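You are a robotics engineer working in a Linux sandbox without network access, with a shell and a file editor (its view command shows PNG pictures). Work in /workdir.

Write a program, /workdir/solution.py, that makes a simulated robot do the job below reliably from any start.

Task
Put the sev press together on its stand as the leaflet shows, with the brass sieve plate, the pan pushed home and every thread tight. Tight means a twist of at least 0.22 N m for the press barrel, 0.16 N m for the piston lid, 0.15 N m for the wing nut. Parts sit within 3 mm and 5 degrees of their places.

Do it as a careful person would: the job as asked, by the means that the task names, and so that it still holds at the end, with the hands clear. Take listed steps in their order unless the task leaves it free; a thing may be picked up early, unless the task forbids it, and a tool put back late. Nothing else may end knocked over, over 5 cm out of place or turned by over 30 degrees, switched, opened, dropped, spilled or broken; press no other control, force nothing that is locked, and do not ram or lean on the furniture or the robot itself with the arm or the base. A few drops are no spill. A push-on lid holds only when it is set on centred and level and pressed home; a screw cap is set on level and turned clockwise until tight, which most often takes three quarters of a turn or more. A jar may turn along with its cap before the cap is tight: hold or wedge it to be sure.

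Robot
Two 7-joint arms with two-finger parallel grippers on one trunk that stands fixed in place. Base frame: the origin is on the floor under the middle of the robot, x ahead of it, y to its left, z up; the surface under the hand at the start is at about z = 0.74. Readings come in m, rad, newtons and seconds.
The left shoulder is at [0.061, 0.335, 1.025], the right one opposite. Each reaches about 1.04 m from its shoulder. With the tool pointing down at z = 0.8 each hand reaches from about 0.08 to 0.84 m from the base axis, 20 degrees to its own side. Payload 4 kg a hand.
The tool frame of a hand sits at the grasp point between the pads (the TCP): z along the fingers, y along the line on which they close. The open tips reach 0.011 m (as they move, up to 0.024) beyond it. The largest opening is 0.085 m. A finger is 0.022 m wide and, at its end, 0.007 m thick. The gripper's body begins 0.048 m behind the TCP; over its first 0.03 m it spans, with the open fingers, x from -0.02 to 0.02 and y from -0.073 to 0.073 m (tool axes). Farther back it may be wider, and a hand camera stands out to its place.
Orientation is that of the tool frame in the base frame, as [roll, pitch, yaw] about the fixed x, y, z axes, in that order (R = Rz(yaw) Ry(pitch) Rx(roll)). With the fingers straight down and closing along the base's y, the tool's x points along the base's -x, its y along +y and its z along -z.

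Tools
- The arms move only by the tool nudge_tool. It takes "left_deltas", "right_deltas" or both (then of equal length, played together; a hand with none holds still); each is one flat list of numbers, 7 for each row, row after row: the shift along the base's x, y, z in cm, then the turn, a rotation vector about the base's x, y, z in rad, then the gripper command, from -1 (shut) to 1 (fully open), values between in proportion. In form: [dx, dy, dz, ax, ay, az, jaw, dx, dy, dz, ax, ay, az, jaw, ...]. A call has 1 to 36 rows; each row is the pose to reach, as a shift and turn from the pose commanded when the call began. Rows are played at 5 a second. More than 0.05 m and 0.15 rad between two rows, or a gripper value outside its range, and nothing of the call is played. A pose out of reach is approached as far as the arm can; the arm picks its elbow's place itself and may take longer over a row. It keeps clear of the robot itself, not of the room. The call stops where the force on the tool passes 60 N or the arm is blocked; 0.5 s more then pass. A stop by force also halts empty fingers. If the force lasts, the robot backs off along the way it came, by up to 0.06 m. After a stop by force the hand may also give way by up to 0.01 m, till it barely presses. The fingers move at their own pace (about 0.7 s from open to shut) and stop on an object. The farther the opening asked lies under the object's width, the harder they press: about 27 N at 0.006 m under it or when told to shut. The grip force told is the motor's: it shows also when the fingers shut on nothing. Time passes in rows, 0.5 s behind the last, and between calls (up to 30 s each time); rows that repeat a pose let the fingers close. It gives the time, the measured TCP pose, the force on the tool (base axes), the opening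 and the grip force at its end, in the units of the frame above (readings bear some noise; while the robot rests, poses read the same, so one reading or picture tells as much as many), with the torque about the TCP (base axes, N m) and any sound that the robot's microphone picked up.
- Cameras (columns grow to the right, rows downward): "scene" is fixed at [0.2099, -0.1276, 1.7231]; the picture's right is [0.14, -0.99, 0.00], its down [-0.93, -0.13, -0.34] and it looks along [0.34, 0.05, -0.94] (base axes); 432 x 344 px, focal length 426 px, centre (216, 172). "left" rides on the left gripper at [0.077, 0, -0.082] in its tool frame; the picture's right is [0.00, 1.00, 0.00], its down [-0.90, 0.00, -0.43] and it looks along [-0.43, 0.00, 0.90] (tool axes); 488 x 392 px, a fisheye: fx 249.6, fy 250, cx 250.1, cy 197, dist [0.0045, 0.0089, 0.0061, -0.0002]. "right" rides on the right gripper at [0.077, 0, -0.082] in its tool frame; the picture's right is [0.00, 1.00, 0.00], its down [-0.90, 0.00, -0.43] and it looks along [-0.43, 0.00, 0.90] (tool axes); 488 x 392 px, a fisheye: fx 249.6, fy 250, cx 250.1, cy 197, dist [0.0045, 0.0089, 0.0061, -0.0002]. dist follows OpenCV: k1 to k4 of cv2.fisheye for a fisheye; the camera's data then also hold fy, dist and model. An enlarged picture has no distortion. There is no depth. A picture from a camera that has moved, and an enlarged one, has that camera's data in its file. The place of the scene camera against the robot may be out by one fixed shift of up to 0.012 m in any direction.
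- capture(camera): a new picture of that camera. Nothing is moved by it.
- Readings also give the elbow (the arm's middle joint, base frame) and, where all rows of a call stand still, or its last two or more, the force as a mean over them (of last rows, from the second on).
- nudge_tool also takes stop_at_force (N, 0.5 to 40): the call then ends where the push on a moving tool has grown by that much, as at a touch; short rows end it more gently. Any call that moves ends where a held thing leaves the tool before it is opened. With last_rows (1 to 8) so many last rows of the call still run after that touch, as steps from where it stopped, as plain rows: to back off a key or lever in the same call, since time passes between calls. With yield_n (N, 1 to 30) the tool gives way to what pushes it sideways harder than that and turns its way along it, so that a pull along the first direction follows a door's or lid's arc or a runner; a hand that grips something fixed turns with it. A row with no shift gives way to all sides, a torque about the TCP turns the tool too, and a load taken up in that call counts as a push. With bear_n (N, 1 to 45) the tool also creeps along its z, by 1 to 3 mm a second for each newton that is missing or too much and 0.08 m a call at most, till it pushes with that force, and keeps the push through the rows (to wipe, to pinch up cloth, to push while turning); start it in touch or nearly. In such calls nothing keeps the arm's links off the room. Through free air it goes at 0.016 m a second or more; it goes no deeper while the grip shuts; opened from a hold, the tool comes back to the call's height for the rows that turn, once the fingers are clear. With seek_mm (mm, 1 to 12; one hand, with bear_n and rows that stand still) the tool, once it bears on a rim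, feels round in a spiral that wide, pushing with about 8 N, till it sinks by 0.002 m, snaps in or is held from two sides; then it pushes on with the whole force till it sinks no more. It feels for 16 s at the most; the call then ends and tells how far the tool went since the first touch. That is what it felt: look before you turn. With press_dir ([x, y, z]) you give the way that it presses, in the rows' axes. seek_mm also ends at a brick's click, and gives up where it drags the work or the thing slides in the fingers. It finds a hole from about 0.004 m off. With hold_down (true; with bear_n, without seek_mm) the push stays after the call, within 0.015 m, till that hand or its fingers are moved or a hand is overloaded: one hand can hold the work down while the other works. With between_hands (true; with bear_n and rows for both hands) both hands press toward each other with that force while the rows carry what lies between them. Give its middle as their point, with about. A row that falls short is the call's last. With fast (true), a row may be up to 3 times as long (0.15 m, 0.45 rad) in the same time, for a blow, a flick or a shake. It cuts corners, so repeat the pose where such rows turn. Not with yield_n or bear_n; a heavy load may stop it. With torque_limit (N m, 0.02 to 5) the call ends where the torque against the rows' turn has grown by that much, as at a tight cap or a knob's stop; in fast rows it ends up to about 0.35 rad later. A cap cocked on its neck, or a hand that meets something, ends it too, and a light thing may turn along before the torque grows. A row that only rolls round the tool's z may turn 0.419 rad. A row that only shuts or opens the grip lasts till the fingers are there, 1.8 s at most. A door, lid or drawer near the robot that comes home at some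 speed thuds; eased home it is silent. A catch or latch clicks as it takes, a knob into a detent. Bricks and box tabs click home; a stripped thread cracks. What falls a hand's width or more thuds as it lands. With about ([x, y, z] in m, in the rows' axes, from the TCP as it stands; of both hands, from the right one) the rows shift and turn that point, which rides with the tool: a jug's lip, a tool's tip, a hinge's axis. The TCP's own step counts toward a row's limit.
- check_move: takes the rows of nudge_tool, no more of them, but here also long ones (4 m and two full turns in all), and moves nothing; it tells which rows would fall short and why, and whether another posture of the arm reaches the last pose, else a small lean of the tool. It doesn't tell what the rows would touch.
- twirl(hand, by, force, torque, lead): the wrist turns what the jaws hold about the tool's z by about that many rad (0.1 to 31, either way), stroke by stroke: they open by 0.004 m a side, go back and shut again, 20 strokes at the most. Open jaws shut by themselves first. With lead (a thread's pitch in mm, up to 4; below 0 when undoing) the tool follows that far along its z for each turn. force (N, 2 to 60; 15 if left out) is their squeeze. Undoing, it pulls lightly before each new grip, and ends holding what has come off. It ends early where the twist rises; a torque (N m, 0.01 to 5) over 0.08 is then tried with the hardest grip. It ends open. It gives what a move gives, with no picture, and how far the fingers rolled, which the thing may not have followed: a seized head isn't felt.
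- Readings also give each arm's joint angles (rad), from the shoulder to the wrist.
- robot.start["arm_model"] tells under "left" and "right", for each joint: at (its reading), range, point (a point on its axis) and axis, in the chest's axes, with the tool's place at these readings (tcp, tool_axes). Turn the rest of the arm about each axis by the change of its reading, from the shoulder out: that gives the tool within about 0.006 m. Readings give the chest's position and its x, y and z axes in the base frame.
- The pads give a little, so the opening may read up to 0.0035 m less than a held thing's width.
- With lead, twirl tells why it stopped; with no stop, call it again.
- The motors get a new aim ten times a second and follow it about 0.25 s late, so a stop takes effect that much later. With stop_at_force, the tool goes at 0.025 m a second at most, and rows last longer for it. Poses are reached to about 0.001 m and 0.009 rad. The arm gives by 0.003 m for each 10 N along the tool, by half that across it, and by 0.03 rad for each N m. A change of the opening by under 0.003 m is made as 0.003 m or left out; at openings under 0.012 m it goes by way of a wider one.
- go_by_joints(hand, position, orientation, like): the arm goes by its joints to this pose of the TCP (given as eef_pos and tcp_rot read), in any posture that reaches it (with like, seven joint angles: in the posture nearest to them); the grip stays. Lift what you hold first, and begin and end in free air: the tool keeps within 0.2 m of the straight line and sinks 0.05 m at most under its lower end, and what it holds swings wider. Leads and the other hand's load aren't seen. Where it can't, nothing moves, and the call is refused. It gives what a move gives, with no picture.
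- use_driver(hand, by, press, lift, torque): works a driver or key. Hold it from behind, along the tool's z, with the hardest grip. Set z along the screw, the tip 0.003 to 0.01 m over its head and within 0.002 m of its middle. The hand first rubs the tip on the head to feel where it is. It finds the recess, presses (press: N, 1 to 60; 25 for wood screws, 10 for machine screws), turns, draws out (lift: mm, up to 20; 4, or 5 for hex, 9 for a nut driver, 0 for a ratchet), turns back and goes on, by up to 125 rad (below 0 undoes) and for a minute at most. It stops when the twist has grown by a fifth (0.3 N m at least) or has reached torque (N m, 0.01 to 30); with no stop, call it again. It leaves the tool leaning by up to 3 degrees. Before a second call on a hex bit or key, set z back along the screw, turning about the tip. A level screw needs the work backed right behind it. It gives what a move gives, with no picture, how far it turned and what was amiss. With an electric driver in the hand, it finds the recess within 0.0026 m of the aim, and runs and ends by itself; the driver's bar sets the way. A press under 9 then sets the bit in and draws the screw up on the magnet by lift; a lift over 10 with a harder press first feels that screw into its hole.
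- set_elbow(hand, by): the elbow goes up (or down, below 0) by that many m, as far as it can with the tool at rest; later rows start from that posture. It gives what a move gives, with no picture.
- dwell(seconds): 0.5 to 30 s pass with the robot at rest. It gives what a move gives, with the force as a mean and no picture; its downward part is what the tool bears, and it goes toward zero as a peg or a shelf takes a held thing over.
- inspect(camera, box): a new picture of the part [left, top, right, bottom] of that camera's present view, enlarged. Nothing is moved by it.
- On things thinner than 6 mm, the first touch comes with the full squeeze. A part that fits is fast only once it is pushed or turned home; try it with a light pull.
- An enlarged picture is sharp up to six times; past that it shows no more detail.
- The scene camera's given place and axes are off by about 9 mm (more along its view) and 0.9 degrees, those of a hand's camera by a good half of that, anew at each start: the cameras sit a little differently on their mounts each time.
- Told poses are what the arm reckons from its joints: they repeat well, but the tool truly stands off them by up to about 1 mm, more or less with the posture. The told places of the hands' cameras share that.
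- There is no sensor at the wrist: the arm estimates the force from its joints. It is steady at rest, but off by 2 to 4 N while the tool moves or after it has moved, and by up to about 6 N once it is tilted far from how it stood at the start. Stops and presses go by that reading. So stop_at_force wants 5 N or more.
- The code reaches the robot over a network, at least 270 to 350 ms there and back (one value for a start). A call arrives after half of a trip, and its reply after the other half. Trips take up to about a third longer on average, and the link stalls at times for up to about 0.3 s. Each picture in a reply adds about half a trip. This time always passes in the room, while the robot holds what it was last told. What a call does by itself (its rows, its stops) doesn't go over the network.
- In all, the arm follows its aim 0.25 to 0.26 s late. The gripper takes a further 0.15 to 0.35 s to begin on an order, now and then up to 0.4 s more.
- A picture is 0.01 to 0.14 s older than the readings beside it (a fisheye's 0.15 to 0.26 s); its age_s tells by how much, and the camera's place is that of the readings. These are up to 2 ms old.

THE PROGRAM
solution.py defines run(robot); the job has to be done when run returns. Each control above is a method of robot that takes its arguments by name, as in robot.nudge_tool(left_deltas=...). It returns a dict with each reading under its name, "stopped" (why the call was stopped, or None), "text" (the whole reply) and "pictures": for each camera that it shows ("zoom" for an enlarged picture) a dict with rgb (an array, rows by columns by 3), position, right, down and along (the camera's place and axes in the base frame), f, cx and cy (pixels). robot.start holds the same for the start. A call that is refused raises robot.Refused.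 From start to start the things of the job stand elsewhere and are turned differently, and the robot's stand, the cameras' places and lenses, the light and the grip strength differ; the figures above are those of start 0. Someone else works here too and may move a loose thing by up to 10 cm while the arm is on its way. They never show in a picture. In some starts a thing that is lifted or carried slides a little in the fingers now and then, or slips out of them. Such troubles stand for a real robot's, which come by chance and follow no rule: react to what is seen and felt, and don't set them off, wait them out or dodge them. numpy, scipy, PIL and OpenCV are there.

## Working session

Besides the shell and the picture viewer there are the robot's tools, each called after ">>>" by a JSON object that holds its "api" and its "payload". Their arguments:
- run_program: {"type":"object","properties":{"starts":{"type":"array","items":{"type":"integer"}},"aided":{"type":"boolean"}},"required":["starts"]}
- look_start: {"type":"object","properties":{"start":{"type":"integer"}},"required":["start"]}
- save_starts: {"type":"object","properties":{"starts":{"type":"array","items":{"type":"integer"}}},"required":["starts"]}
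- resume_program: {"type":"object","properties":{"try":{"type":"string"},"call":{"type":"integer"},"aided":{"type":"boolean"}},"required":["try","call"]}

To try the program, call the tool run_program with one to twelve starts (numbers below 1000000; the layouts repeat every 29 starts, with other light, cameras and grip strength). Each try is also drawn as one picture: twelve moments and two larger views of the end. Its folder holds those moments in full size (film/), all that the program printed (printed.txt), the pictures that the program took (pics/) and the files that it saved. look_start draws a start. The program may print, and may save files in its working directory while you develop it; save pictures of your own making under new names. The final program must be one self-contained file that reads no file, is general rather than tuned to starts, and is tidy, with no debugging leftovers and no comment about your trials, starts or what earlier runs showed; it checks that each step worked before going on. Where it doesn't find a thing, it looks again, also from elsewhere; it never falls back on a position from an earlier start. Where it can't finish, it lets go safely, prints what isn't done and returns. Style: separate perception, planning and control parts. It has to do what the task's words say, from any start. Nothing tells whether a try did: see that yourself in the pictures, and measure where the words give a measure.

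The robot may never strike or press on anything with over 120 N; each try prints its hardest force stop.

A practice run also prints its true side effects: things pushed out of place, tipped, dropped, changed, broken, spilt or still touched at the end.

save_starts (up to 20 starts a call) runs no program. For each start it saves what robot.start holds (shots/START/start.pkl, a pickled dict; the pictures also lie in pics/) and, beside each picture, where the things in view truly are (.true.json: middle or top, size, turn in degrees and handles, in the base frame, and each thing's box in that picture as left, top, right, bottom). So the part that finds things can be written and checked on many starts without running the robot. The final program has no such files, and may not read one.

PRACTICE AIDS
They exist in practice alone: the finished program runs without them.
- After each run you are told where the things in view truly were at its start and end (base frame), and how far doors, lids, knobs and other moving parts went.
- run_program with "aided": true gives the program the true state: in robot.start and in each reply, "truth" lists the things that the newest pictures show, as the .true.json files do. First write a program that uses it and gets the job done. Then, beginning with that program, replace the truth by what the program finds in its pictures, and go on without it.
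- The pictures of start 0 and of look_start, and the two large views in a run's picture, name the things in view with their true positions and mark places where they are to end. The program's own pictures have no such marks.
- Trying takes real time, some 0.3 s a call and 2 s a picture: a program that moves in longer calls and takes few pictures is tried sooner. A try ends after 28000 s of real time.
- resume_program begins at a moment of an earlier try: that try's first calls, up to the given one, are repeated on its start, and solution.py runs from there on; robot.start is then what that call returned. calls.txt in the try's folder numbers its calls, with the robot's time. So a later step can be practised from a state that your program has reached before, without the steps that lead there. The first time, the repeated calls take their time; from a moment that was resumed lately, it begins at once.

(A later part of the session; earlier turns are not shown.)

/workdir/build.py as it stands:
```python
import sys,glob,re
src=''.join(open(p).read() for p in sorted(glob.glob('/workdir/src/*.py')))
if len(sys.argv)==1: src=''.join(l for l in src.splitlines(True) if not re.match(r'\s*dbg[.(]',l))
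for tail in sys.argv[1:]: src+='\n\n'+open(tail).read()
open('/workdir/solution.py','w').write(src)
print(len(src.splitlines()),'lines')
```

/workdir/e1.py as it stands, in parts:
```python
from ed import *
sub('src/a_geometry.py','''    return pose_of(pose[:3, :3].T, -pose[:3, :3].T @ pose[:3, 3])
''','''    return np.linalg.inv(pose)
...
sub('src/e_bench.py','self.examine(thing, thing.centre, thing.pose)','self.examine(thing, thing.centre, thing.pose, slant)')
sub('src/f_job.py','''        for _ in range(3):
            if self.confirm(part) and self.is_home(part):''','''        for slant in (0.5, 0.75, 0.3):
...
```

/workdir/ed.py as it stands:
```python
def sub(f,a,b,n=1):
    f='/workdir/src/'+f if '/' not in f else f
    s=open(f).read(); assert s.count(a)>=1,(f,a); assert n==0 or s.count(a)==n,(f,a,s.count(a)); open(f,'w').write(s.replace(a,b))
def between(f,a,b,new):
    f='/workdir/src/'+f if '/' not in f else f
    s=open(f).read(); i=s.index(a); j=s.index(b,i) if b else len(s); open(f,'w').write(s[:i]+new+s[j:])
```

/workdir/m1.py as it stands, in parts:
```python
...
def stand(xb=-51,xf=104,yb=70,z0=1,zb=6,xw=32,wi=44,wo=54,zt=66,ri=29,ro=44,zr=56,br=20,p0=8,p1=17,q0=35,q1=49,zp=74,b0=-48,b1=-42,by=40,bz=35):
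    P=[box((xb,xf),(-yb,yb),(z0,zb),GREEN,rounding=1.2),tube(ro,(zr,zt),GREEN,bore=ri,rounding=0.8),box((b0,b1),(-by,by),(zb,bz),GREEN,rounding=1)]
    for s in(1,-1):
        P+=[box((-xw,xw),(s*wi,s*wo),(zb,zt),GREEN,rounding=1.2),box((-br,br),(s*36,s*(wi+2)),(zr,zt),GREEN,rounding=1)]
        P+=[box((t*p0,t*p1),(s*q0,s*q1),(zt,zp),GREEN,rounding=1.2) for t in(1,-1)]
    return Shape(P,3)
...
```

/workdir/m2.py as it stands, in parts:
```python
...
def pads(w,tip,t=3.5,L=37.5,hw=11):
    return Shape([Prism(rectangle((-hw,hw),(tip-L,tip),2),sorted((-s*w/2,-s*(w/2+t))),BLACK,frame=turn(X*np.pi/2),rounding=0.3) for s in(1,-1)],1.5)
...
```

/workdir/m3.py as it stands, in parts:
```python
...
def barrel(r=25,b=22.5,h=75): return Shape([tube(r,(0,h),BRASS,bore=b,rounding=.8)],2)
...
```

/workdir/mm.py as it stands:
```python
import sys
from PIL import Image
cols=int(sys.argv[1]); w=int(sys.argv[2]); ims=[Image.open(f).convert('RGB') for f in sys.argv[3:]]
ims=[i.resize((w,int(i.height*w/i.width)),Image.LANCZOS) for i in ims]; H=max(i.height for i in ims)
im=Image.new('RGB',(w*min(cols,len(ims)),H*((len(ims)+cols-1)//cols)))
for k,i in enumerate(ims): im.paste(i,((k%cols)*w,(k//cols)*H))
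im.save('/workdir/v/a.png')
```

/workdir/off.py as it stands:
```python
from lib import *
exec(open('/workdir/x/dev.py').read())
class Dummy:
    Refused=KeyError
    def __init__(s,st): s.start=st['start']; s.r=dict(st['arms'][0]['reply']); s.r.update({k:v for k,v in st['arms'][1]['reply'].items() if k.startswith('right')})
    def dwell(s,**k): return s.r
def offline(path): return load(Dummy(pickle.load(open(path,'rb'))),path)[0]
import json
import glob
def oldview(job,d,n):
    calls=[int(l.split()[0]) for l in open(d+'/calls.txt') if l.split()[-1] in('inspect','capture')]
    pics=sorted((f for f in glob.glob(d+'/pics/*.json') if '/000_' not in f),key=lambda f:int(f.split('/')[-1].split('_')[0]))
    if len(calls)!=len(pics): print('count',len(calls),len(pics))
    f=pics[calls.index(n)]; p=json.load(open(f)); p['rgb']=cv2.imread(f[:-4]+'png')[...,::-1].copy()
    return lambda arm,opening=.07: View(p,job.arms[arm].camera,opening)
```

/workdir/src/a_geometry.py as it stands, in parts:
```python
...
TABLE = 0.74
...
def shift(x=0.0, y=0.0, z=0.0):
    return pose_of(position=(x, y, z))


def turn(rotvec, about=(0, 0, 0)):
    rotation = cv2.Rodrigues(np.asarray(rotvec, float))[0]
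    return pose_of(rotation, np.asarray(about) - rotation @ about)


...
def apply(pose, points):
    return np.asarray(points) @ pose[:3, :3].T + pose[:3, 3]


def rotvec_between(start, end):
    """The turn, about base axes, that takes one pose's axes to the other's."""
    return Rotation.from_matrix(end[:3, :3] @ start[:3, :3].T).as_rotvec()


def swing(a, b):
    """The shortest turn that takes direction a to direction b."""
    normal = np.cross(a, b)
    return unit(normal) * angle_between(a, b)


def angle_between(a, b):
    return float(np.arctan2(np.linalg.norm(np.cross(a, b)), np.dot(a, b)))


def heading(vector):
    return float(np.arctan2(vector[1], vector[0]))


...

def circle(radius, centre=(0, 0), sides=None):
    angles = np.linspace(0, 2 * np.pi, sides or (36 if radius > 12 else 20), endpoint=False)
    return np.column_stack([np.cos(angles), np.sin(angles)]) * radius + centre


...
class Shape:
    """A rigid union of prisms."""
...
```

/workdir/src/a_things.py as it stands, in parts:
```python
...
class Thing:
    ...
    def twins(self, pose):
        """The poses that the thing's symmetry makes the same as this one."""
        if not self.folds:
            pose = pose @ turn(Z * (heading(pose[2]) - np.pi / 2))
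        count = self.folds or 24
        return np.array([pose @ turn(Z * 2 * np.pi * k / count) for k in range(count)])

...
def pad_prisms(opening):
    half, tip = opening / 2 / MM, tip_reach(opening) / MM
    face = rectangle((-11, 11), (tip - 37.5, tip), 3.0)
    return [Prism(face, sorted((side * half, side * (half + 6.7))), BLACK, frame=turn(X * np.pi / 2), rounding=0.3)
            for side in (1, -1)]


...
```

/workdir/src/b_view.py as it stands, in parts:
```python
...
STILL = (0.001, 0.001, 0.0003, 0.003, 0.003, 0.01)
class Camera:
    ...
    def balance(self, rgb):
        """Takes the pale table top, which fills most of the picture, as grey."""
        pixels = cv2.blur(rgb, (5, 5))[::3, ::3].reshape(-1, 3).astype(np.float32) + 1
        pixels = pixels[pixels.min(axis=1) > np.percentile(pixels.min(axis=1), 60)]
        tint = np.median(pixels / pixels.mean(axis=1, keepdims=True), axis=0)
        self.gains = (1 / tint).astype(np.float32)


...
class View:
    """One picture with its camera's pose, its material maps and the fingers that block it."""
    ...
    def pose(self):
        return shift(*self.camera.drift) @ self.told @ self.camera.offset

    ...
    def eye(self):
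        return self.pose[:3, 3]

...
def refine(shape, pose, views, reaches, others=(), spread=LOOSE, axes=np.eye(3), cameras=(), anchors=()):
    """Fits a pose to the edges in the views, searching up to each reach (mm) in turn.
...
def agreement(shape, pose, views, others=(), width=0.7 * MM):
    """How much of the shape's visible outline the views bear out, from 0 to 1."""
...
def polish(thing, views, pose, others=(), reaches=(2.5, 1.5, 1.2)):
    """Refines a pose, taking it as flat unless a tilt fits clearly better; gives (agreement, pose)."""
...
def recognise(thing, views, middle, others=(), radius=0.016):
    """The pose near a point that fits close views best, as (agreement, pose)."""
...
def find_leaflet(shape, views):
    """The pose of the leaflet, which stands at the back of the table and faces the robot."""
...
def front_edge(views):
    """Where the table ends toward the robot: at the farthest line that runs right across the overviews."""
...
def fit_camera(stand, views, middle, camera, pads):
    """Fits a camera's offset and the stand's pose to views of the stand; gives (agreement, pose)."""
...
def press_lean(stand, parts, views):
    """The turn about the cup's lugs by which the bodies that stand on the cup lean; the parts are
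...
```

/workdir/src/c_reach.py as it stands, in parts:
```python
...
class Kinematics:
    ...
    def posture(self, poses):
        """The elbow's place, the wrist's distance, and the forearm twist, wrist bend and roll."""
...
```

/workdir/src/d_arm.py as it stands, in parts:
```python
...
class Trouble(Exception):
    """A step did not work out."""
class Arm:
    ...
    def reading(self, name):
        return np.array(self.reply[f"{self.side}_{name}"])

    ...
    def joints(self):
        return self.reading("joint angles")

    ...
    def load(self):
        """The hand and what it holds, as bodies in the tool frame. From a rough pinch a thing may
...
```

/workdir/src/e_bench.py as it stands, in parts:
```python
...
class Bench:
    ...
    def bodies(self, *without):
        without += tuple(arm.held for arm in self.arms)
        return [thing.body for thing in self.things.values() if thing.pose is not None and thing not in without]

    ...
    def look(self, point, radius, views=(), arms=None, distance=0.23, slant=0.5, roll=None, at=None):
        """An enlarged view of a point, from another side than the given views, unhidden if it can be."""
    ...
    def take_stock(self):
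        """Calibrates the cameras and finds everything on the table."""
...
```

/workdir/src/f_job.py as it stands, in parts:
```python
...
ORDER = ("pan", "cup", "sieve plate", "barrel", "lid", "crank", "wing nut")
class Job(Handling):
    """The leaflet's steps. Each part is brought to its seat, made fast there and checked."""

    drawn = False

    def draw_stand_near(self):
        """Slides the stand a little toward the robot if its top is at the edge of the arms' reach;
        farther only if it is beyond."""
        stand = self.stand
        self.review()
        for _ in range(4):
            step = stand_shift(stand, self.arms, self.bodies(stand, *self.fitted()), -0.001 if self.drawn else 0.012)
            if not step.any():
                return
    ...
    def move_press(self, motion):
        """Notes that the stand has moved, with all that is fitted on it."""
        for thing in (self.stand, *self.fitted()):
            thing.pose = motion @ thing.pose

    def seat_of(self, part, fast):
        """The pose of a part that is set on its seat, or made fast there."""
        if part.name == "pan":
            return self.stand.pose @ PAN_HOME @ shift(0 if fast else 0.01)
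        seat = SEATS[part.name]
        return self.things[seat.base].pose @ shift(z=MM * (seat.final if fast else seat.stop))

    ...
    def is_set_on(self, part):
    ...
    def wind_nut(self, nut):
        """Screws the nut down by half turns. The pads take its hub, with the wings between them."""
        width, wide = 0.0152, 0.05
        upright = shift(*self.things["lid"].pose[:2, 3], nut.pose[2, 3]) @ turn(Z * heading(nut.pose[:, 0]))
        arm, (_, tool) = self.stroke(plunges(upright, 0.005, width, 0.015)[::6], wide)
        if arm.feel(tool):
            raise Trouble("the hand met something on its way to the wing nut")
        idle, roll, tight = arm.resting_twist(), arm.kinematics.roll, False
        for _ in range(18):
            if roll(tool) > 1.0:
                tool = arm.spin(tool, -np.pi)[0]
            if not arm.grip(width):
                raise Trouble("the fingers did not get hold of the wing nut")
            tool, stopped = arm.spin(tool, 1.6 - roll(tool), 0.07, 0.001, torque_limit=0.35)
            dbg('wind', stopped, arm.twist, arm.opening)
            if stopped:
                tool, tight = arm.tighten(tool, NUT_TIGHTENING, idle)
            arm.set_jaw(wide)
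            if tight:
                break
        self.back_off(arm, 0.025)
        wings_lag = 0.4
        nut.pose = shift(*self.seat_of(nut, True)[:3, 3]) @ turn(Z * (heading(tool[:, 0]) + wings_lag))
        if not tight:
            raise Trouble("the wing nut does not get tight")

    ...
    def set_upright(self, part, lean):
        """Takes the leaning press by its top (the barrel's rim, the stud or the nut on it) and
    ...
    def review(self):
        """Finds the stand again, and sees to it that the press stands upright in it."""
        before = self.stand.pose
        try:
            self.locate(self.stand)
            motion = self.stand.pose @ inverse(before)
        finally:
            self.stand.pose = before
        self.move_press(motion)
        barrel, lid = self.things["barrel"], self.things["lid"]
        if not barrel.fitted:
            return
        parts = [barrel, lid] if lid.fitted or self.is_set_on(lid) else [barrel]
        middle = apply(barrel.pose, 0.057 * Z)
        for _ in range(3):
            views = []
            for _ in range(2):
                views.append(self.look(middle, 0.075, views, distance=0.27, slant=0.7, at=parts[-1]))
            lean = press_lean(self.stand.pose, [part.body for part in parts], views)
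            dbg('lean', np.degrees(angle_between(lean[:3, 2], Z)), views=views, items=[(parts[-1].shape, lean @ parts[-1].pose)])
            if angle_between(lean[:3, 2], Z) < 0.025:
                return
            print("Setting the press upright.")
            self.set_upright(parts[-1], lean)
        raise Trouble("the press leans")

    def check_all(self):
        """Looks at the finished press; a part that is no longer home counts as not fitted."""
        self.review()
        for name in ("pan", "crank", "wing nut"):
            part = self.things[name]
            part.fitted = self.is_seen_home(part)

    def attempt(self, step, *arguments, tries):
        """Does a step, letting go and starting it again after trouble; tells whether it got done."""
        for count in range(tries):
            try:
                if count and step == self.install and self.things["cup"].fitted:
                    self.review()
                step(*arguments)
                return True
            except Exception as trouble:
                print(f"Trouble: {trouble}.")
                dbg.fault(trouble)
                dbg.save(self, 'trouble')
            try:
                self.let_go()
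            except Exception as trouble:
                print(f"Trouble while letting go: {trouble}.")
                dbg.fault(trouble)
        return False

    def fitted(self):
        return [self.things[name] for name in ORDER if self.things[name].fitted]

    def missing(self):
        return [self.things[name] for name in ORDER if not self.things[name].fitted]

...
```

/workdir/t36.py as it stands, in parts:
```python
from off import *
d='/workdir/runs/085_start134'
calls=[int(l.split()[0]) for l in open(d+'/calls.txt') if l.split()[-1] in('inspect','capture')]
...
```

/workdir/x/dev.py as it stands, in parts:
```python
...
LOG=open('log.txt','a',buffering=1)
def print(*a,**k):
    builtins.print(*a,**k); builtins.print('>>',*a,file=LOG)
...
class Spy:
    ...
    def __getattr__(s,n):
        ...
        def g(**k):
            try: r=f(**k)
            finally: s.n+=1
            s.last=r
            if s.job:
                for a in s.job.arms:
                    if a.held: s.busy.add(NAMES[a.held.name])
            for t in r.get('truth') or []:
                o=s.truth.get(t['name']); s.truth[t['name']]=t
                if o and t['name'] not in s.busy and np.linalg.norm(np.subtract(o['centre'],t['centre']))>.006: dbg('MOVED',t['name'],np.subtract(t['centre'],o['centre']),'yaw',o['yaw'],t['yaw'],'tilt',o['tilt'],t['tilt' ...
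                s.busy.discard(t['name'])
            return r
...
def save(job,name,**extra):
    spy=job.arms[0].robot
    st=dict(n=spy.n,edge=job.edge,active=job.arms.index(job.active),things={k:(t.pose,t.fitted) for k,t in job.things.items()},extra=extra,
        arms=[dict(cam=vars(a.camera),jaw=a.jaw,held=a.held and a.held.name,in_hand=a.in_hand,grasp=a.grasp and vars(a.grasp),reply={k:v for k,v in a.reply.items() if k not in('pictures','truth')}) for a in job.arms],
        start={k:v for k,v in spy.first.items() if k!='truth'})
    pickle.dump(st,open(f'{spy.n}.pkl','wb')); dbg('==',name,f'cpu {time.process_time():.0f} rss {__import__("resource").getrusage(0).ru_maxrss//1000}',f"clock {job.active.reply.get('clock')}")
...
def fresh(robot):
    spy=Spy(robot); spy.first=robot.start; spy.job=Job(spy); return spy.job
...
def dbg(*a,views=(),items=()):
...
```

View /workdir/v/a.png

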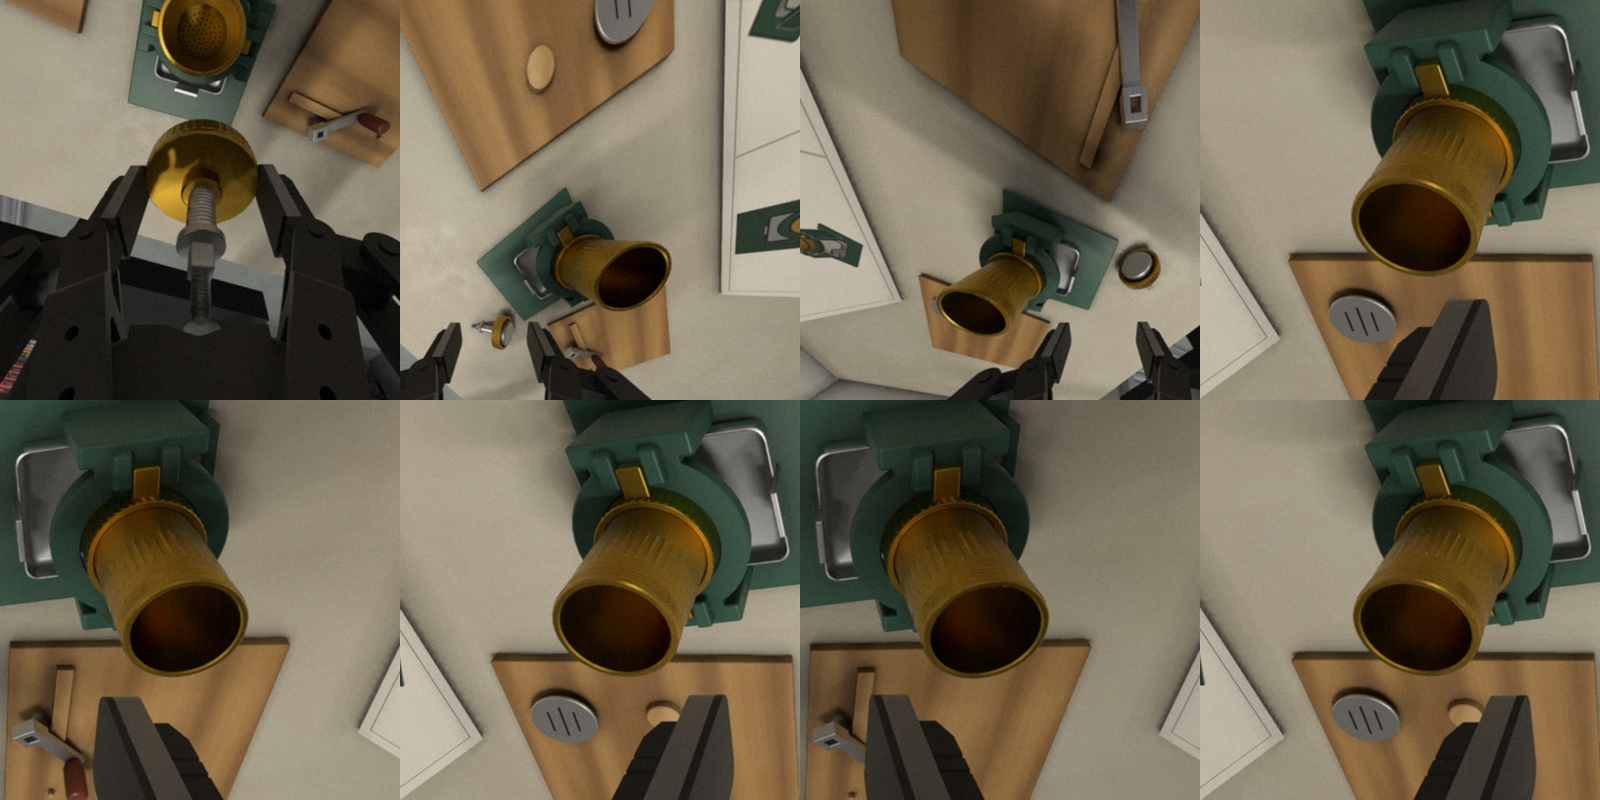

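```bash
cd /workdir && cat > old.py <<'E'
from off import *
P=builtins.print
class Try:
    def __init__(s,name,near):
        s.d=d='/workdir/runs/'+name
        s.calls=[int(l.split()[0]) for l in open(d+'/calls.txt') if l.split()[-1] in('inspect','capture')]
        s.pics=sorted((f for f in glob.glob(d+'/pics/*.json') if '/000_' not in f),key=lambda f:int(f.split('/')[-1].split('_')[0]))
        class R: Refused=KeyError; start=pickle.load(open('/workdir/shots/%s/start.pkl'%name.split('start')[1],'rb'))
        s.spy=Spy(R()); s.spy.first=s.spy.start; s.job=s.spy.job=job=Job(s.spy); s.T=T=job.things
        s.cams=cams={a.side:a.camera for a in job.arms}; c=s.calls
        cams['left'].balance(s.raw(c[0])['rgb']); cams['right'].balance(s.raw(c[2])['rgb'])
        for side,ns in (('right',c[4:12]),('left',c[12:20])):
            V=[s.view(n,side) for n in ns[:6]]; pads=[]
            for n,o in zip(ns[6:],(.06,.02)):
                v=s.view(n,side,o); v.blockers=[]; pads.append((v,Shape(pad_prisms(o),1.5),v.tool))
            show(side,job.stand,fit_camera(job.stand,V,np.array(near),cams[side],pads))
        s.O=O=[s.view(c[0],'left'),s.view(c[1],'left'),s.view(c[2],'right'),s.view(c[3],'right')]
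        job.edge=front_edge(O); T['leaflet'].pose=find_leaflet(T['leaflet'].shape,O)[1]
    def raw(s,n):
        f=s.pics[s.calls.index(n)]; p=json.load(open(f)); p['rgb']=cv2.imread(f[:-4]+'png')[...,::-1].copy(); return p
    def view(s,n,side,o=.085): return View(s.raw(n),s.cams[side],o)
    def boards(s,*centres):
        for b,c in zip(s.job.boards,centres):
            b.pose=recognise(b,s.O,np.array([*c,.745]))[1]; b.pose=max(b.twins(b.pose),key=lambda t:t[0,0]); b.pose[2,3]=TABLE
    def fit(s,count):
        for n in ORDER[:count]:
            t=s.T[n]; t.pose=s.job.seat_of(t,True)@turn(Z*np.pi/2*(n=='cup')); t.fitted=True
def show(tag,th,fit):
    sc,q=fit; P(tag,round(sc/th.match,2),(apply(q,th.shape.centre)*1e3).round(1),'tilt',np.degrees(angle_between(q[:3,2],Z)).round(1),'yaw',np.degrees(heading(q[:,0])).round(1))
E
cat > t38.py <<'E'
from old import *
t=Try('088_start141',[.682,-.067,.777]); T=t.T; stand=T['stand']; barrel=T['barrel']
for ns in((320,323),):
    f=recognise(stand,[t.view(n,'right',.065) for n in ns],np.array([.639,-.069,.777])); show('stand',stand,f); stand.pose=f[1]
stand.pose=turn(swing(stand.pose[:3,2],Z),stand.centre)@stand.pose
t.fit(4); P(barrel.centre)
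for ns in((326,329),(339,342),(351,354)):
    V=[t.view(n,'right',.08) for n in ns]
    lean=press_lean(stand.pose,[barrel.body],V); P(ns,np.degrees(rotvec_between(np.eye(4),lean)@stand.pose[:3,1]))
    q=refine(barrel.shape,barrel.pose,V,(3,2,1.5,1),t.job.bodies(barrel)); show('  free',barrel,(agreement(barrel.shape,q,V,t.job.bodies(barrel)),q))
    P('  ',[round(agreement(barrel.shape,turn(stand.pose[:3,1]*np.radians(a),apply(stand.pose,.066*Z))@barrel.pose,V,(),.0012),2) for a in np.arange(-4,4.1,1)])
    show('  stand',stand,polish(stand,V,stand.pose,t.job.bodies(stand)))
E

```

```text
(no output)
```

>>> {"api": "save_starts", "payload": {"starts": [141,142,146]}}

```text
shots/141: start.pkl, pics/000_scene.true.json, pics/000_right.true.json, pics/000_left.true.json
shots/142: start.pkl, pics/000_scene.true.json, pics/000_right.true.json, pics/000_left.true.json
shots/146: start.pkl, pics/000_scene.true.json, pics/000_right.true.json, pics/000_left.true.json
```

```bash
cd /workdir && python t38.py; grep -h ' lean ' runs/0[5-8]*/log.txt | grep -v plan | awk '$2=="lean"{print $3}' | sort | uniq -c | sort -k2 -n | tr '\n' ' '
```

```text
right 1.31 [681.7 -66.6 775.6] tilt 0.2 yaw -172.6
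left 1.42 [680.7 -66.6 774.3] tilt 0.2 yaw -172.7
stand 1.07 [638.6 -68.4 776.6] tilt 0.1 yaw -172.6
[ 0.6659 -0.0649  0.8438]
(326, 329) 0.0
  free 0.92 [665.7 -65.2 844. ] tilt 1.1 yaw -95.3
   [0.17, 0.19, 0.23, 0.29, 0.33, 0.3, 0.23, 0.19, 0.17]
  stand 1.33 [638.3 -68.4 776.7] tilt 0.1 yaw -172.5
(339, 342) 0.0
  free 0.93 [665.9 -64.9 843.9] tilt 0.8 yaw -91.5
   [0.17, 0.19, 0.24, 0.3, 0.32, 0.29, 0.23, 0.19, 0.17]
  stand 1.34 [638.5 -68.2 776.4] tilt 0.1 yaw -172.4
(351, 354) 0.0
  free 0.91 [665.7 -64.9 844.1] tilt 0.7 yaw -91.7
   [0.17, 0.19, 0.23, 0.29, 0.33, 0.3, 0.23, 0.19, 0.17]
  stand 1.34 [638.3 -68.2 776.6] tilt 0.1 yaw -172.5
      2 0.0mm       2 0.20       1 0.21       2 0.22       3 0.23       2 0.25       1 0.26       1 0.28       5 0.29       2 0.30       1 0.32       1 0.34       3 0.50 
```

```bash
cd /workdir && sed -n 285,520p runs/088_start142/calls.txt | awk '{printf "%s:%d:%s ",$1,$2,substr($4,1,3)}'; ls runs/088_start142/film
```

```text
285:793:nud 286:799:nud 287:802:set 288:806:nud 289:808:set 290:809:nud 291:810:ins 292:815:nud 293:817:nud 294:820:nud 295:822:nud 296:824:nud 297:828:nud 298:829:set 299:830:ins 300:834:nud 301:834:ins 302:836:nud 303:837:set 304:837:ins 305:841:nud 306:842:set 307:843:ins 308:849:nud 309:853:nud 310:858:set 311:859:nud 312:861:set 313:861:cap 314:877:nud 315:888:nud 316:890:nud 317:892:nud 318:898:nud 319:904:nud 320:909:nud 321:915:nud 322:917:set 323:921:nud 324:927:set 325:928:nud 326:928:ins 327:934:nud 328:936:nud 329:938:nud 330:941:set 331:957:nud 332:968:nud 333:970:nud 334:972:nud 335:978:nud 336:984:nud 337:989:nud 338:995:nud 339:997:set 340:1001:nud 341:1003:set 342:1004:nud 343:1005:set 344:1009:nud 345:1011:set 346:1012:ins 347:1017:nud 348:1018:nud 349:1020:nud 350:1025:nud 351:1026:set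 352:1027:nud 353:1028:set 354:1029:ins 355:1032:nud 356:1033:nud 357:1035:nud 358:1036:nud 359:1037:nud 360:1039:nud 361:1041:nud 362:1042:nud 363:1044:nud 364:1045:nud 365:1046:nud 366:1048:nud 367:1049:nud 368:1052:nud 369:1054:nud 370:1055:nud 371:1056:nud 372:1057:nud 373:1059:nud 374:1061:nud 375:1062:nud 376:1064:nud 377:1065:nud 378:1067:nud 379:1068:nud 380:1069:nud 381:1071:nud 382:1074:nud 383:1076:set 384:1076:ins 385:1080:nud 386:1081:nud 387:1083:nud 388:1087:nud 389:1088:set 390:1088:ins 391:1094:nud 392:1095:set 393:1096:nud 394:1097:nud 395:1099:nud 396:1103:nud 397:1105:set 398:1106:nud 399:1107:set 400:1108:ins 401:1112:nud 402:1113:nud 403:1115:nud 404:1118:nud 405:1119:set 406:1119:ins 407:1125:nud 408:1126:set 409:1128:nud 410:1129:nud 411:1130:nud 412:1132:nud 413:1133:nud 414:1135:nud 415:1139:nud 416:1140:set 417:1141:ins 418:1147:nud 419:1149:set 420:1152:nud 421:1153:nud 422:1154:nud 423:1157:nud 424:1158:nud 425:1159:nud 426:1160:nud 427:1162:nud 428:1163:nud 429:1164:nud 430:1165:nud 431:1166:nud 432:1169:nud 433:1171:set 434:1171:ins 435:1175:nud 436:1176:set 437:1178:nud 438:1179:set 439:1180:ins 440:1182:nud 441:1183:set 442:1184:ins 443:1187:nud 444:1188:nud 445:1190:nud 446:1194:nud 447:1195:set 448:1196:ins 449:1198:nud 450:1199:nud 451:1201:nud 452:1202:nud 453:1203:set 454:1204:ins 455:1208:nud 456:1212:set 457:1214:nud 458:1217:nud 459:1218:ins 460:1220:nud 461:1221:ins 462:1224:nud 463:1225:ins 464:1230:nud 465:1231:nud 466:1232:cap 467:1233:nud 468:1233:ins 469:1239:nud 470:1241:nud 471:1243:nud 472:1246:nud 473:1246:ins 474:1248:nud 475:1248:ins 476:1249:nud 477:1255:nud 478:1256:nud 479:1258:nud 480:1260:nud 481:1260:ins 482:1263:nud 483:1263:ins 484:1265:nud 485:1267:nud 486:1271:nud 487:1305:twi 488:1306:nud 489:1341:twi 490:1342:nud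 491:1376:twi 492:1377:nud 493:1390:twi 494:1392:nud 495:1394:nud 496:1394:ins 497:1397:nud 498:1397:ins 499:1401:nud 500:1404:nud 501:1406:set 502:1406:ins 503:1411:nud 504:1412:set 505:1412:ins 506:1422:nud 507:1423:set 508:1425:nud 509:1427:set 510:1427:cap 511:1431:nud 512:1432:nud 513:1434:nud 514:1436:nud 515:1437:nud 516:1438:nud 517:1440:nud 518:1441:nud 519:1442:nud 520:1447:nud 00_0s.png
01_48s.png
02_92s.png
03_201s.png
04_308s.png
05_445s.png
06_629s.png
07_877s.png
08_1147s.png
09_1449s.png
10_1692s.png
11_1912s.png
```

```bash
cd /workdir && python mm.py 2 700 runs/088_start142/film/07_877s.png runs/088_start142/film/08_1147s.png runs/088_start142/film/09_1449s.png runs/088_start142/film/10_1692s.png; sed -n 236,286p runs/088_start142/calls.txt | awk '{printf "%s:%d:%s ",$1,$2,substr($4,1,3)}'; python - <<'E'
import pickle,numpy as np
s=pickle.load(open('/workdir/shots/142/start.pkl','rb'))
for side in('left','right'):
    m=s['arm_model'][side]; print(side,np.round(m['range'],2).tolist(), np.round(m['at'],2), np.round(m['axis'],2).tolist())
E
```

```text
236:656:nud 237:657:nud 238:659:nud 239:661:nud 240:661:ins 241:664:nud 242:664:ins 243:667:nud 244:667:ins 245:670:nud 246:670:ins 247:673:nud 248:674:nud 249:676:nud 250:676:cap 251:677:nud 252:678:ins 253:683:nud 254:685:nud 255:687:nud 256:690:nud 257:690:ins 258:692:nud 259:692:ins 260:693:nud 261:697:nud 262:699:nud 263:700:nud 264:705:nud 265:709:nud 266:717:nud 267:719:nud 268:721:nud 269:722:nud 270:722:ins 271:726:nud 272:727:ins 273:733:nud 274:736:nud 275:742:set 276:743:nud 277:744:set 278:745:cap 279:761:nud 280:772:nud 281:774:nud 282:776:nud 283:782:nud 284:788:nud 285:793:nud 286:799:nud left [[-3.05, 3.05], [-2.2, 2.2], [-3.05, 3.05], [0.03, 2.53], [-3.05, 3.05], [-2.04, 2.04], [-3.05,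 3.05]] [-0.07  0.29 -0.65  1.53  0.18  1.38  2.55] [[0.0, 0.0, -1.0], [-0.07, 1.0, 0.0], [0.28, 0.02, 0.96], [0.52, 0.84, -0.17], [0.82, -0.55, -0.19], [0.56, 0.83, 0.0], [0.0, 0.0, -1.0]]
right [[-3.05, 3.05], [-2.2, 2.2], [-3.05, 3.05], [0.03, 2.53], [-3.05, 3.05], [-2.04, 2.04], [-3.05, 3.05]] [-0.78  0.53 -1.43  1.47  0.53  1.59  2.53] [[0.0, 0.0, 1.0], [0.71, 0.71, 0.0], [-0.36, 0.36, -0.86], [-0.5, 0.7, 0.5], [-0.82, -0.57, -0.02], [-0.57, 0.82, 0.0], [0.0, -0.0, 1.0]]
```

View /workdir/v/a.png

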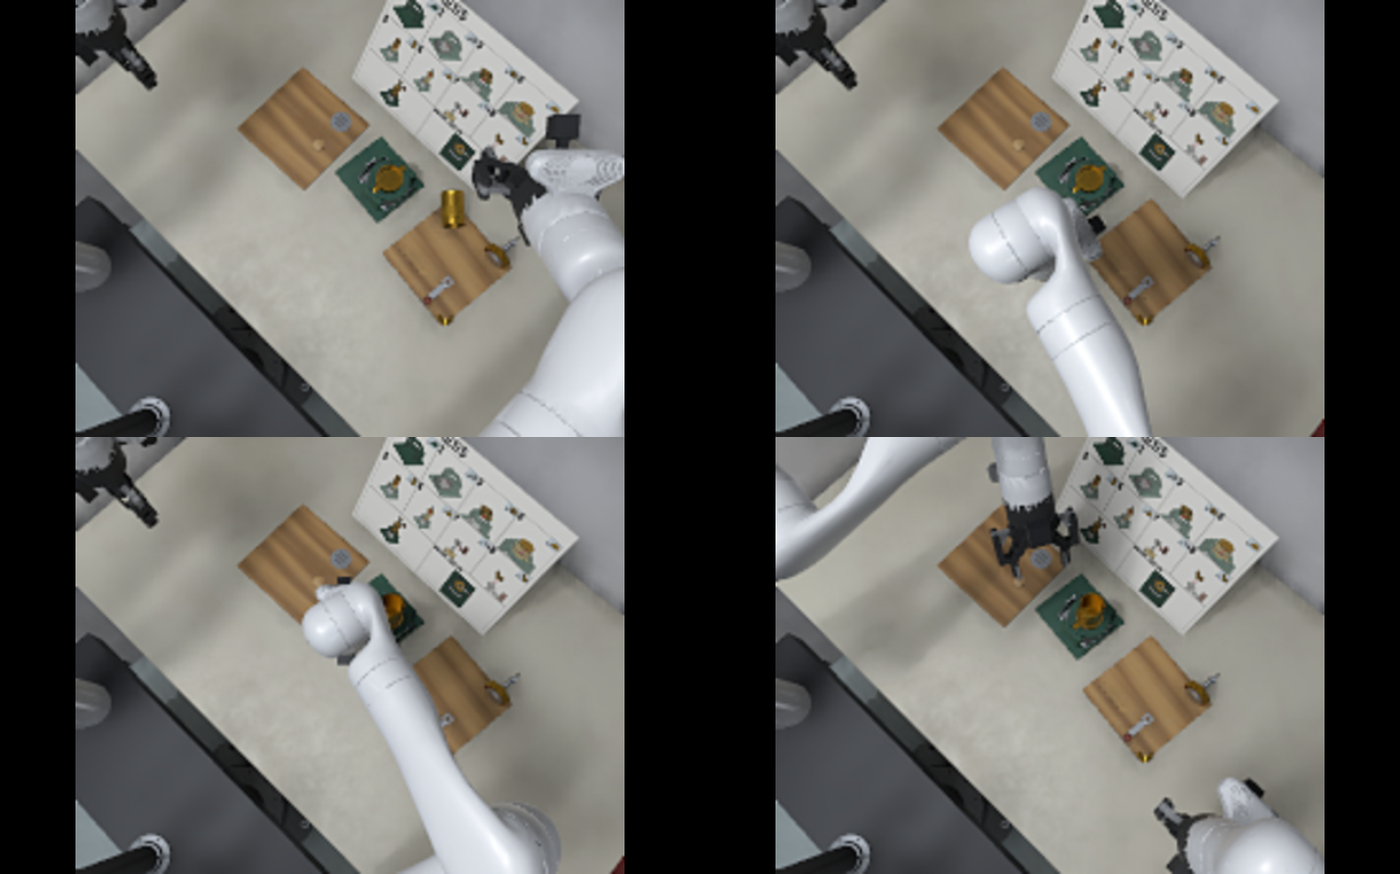

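```bash
cd /workdir && cat > e3.py <<'E'
from ed import *
sub('src/a_geometry.py','''def circle(radius''','''def upright_over(base, pose):
    """The pose stood upright on the vertical through another's origin, with its height and heading."""
    return shift(*base[:2, 3], pose[2, 3]) @ turn(Z * heading(pose[:, 0]))


def circle(radius''')
sub('src/f_job.py','''shift(*self.things["lid"].pose[:2, 3], nut.pose[2, 3]) @ turn(Z * heading(nut.pose[:, 0]))''','''upright_over(self.things["lid"].pose, nut.pose)''')
between('src/f_job.py','''        barrel, lid = self.things["barrel"], self.things["lid"]
        if not barrel.fitted:''','''    def check_all(self):''','''        barrel, lid = self.things["barrel"], self.things["lid"]
        parts = [barrel, lid] if lid.fitted or barrel.fitted and self.is_set_on(lid) else [barrel]
        while barrel.fitted:
            lean = self.lean_of(parts)
            if angle_between(lean[:3, 2], Z) < 0.025:
                return
            if not self.straightenings:
                raise Trouble("the press leans")
            print("Setting the press upright.")
            self.straightenings -= 1
            self.set_upright(parts[-1], lean)

    def lean_of(self, parts):
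        """Looks how the parts on the cup lean against the stand, and notes them as they should stand."""
        stand, views = self.stand, []
        for _ in range(2):
            views.append(self.look(apply(stand.pose, 0.124 * Z), 0.075, views, distance=0.27, slant=0.7, at=parts[-1]))
        seen = refine(stand.shape, stand.pose, views, (2.5, 1.5, 1), self.bodies(stand), STILL)
        self.move_press(shift(*(seen - stand.pose)[:3, 3]))
        dbg('stored', [((part.pose - stand.pose)[:2, 3] * 1e3).round(1).tolist() + [round(np.degrees(angle_between(part.pose[:3, 2], Z)), 1)] for part in parts])
        for part in {*parts, *self.fitted()} - {self.things["pan"]}:
            part.pose = upright_over(stand.pose, part.pose)
        lean = press_lean(stand.pose, [part.body for part in parts], views)
        dbg('lean', f'{np.degrees(angle_between(lean[:3, 2], Z)):.1f}deg', views=views, items=[(parts[-1].shape, lean @ parts[-1].pose)])
        return lean

''')
sub('src/f_job.py','''    drawn = False
''','''    drawn = False
    straightenings = 8
''')
sub('src/f_job.py','''            try:
                if count and step == self.install and self.things["cup"].fitted:
                    self.review()
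                step''','''            if count and step == self.install and self.things["cup"].fitted:
                self.attempt(self.review, tries=1)
            try:
                step''')
sub('x/dev.py','''            s.last=r
''','''            s.last=r
            side=k.get('hand') or ('left' if 'left_deltas' in k else 'right' if 'right_deltas' in k else None)
            if side and s.job:
                a=s.job.arms[side=='right']; old,a.reply=a.reply,r; J=a.joints; N=np.array(a.kinematics.joints(a.pose)); de=np.linalg.norm(a.kinematics.posture(a.pose)[0]-a.reading('elbow'))
                builtins.print(s.n,side[0],n[:5],len(k.get(side+'_deltas',[]))//7,'J',J.round(2),'N',N.round(2),'de',round(de,2),'p',a.pose[:3,3].round(2),'z',a.pose[:3,2].round(2),file=JLOG); a.reply=old
''')
sub('x/dev.py','''def print(*a,**k):''','''JLOG=open('joints.txt','a',buffering=1)
def print(*a,**k):''')
E
cat ed.py; python e3.py; sed -n '/def review/,/def check_all/p' src/f_job.py; cat > x/r10.py <<'E'
def run(robot):
    job=fresh(robot); count=[0]; fault=dbg.fault
    def f(t):
        fault(t); count[0]+=1
        if count[0]>8: raise SystemExit
    dbg.fault=f
    try:
        job.take_stock(); save(job,'stock')
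        for part in job.missing()[:5]:
            job.attempt(job.install,part,tries=24); save(job,part.name)
            if part.name in('barrel','lid'): job.attempt(job.review,tries=1)
    except SystemExit: pass
    save(job,'end')
E
python build.py x/dev.py x/r10.py
```

```text
def sub(f,a,b,n=1):
    f='/workdir/src/'+f if '/' not in f else f
    s=open(f).read(); assert s.count(a)>=1,(f,a); assert n==0 or s.count(a)==n,(f,a,s.count(a)); open(f,'w').write(s.replace(a,b))
def between(f,a,b,new):
    f='/workdir/src/'+f if '/' not in f else f
    s=open(f).read(); i=s.index(a); j=s.index(b,i) if b else len(s); open(f,'w').write(s[:i]+new+s[j:])
    def review(self):
        """Finds the stand again, and sees to it that the press stands upright in it."""
        before = self.stand.pose
        try:
            self.locate(self.stand)
            motion = self.stand.pose @ inverse(before)
        finally:
            self.stand.pose = before
        self.move_press(motion)
        barrel, lid = self.things["barrel"], self.things["lid"]
        parts = [barrel, lid] if lid.fitted or barrel.fitted and self.is_set_on(lid) else [barrel]
        while barrel.fitted:
            lean = self.lean_of(parts)
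            if angle_between(lean[:3, 2], Z) < 0.025:
                return
            if not self.straightenings:
                raise Trouble("the press leans")
            print("Setting the press upright.")
            self.straightenings -= 1
            self.set_upright(parts[-1], lean)

    def lean_of(self, parts):
        """Looks how the parts on the cup lean against the stand, and notes them as they should stand."""
        stand, views = self.stand, []
        for _ in range(2):
            views.append(self.look(apply(stand.pose, 0.124 * Z), 0.075, views, distance=0.27, slant=0.7, at=parts[-1]))
        seen = refine(stand.shape, stand.pose, views, (2.5, 1.5, 1), self.bodies(stand), STILL)
        self.move_press(shift(*(seen - stand.pose)[:3, 3]))
        dbg('stored', [((part.pose - stand.pose)[:2, 3] * 1e3).round(1).tolist() + [round(np.degrees(angle_between(part.pose[:3, 2], Z)), 1)] for part in parts])
        for part in {*parts, *self.fitted()} - {self.things["pan"]}:
            part.pose = upright_over(stand.pose, part.pose)
        lean = press_lean(stand.pose, [part.body for part in parts], views)
        dbg('lean', f'{np.degrees(angle_between(lean[:3, 2], Z)):.1f}deg', views=views, items=[(parts[-1].shape, lean @ parts[-1].pose)])
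        return lean

    def check_all(self):
2714 lines
```

```bash
cd /workdir && cat x/r10.py && ls runs | tail -5 && wc -l src/*.py
```

```text
def run(robot):
    job=fresh(robot); count=[0]; fault=dbg.fault
    def f(t):
        fault(t); count[0]+=1
        if count[0]>8: raise SystemExit
    dbg.fault=f
    try:
        job.take_stock(); save(job,'stock')
        for part in job.missing()[:5]:
            job.attempt(job.install,part,tries=24); save(job,part.name)
            if part.name in('barrel','lid'): job.attempt(job.review,tries=1)
    except SystemExit: pass
    save(job,'end')
088_start142
088_start143
088_start144
088_start145
088_start146
   273 src/a_geometry.py
   177 src/a_things.py
   539 src/b_view.py
   173 src/c_reach.py
   423 src/c_tasks.py
   219 src/d_arm.py
   245 src/e_bench.py
   570 src/f_job.py
  2619 total
```

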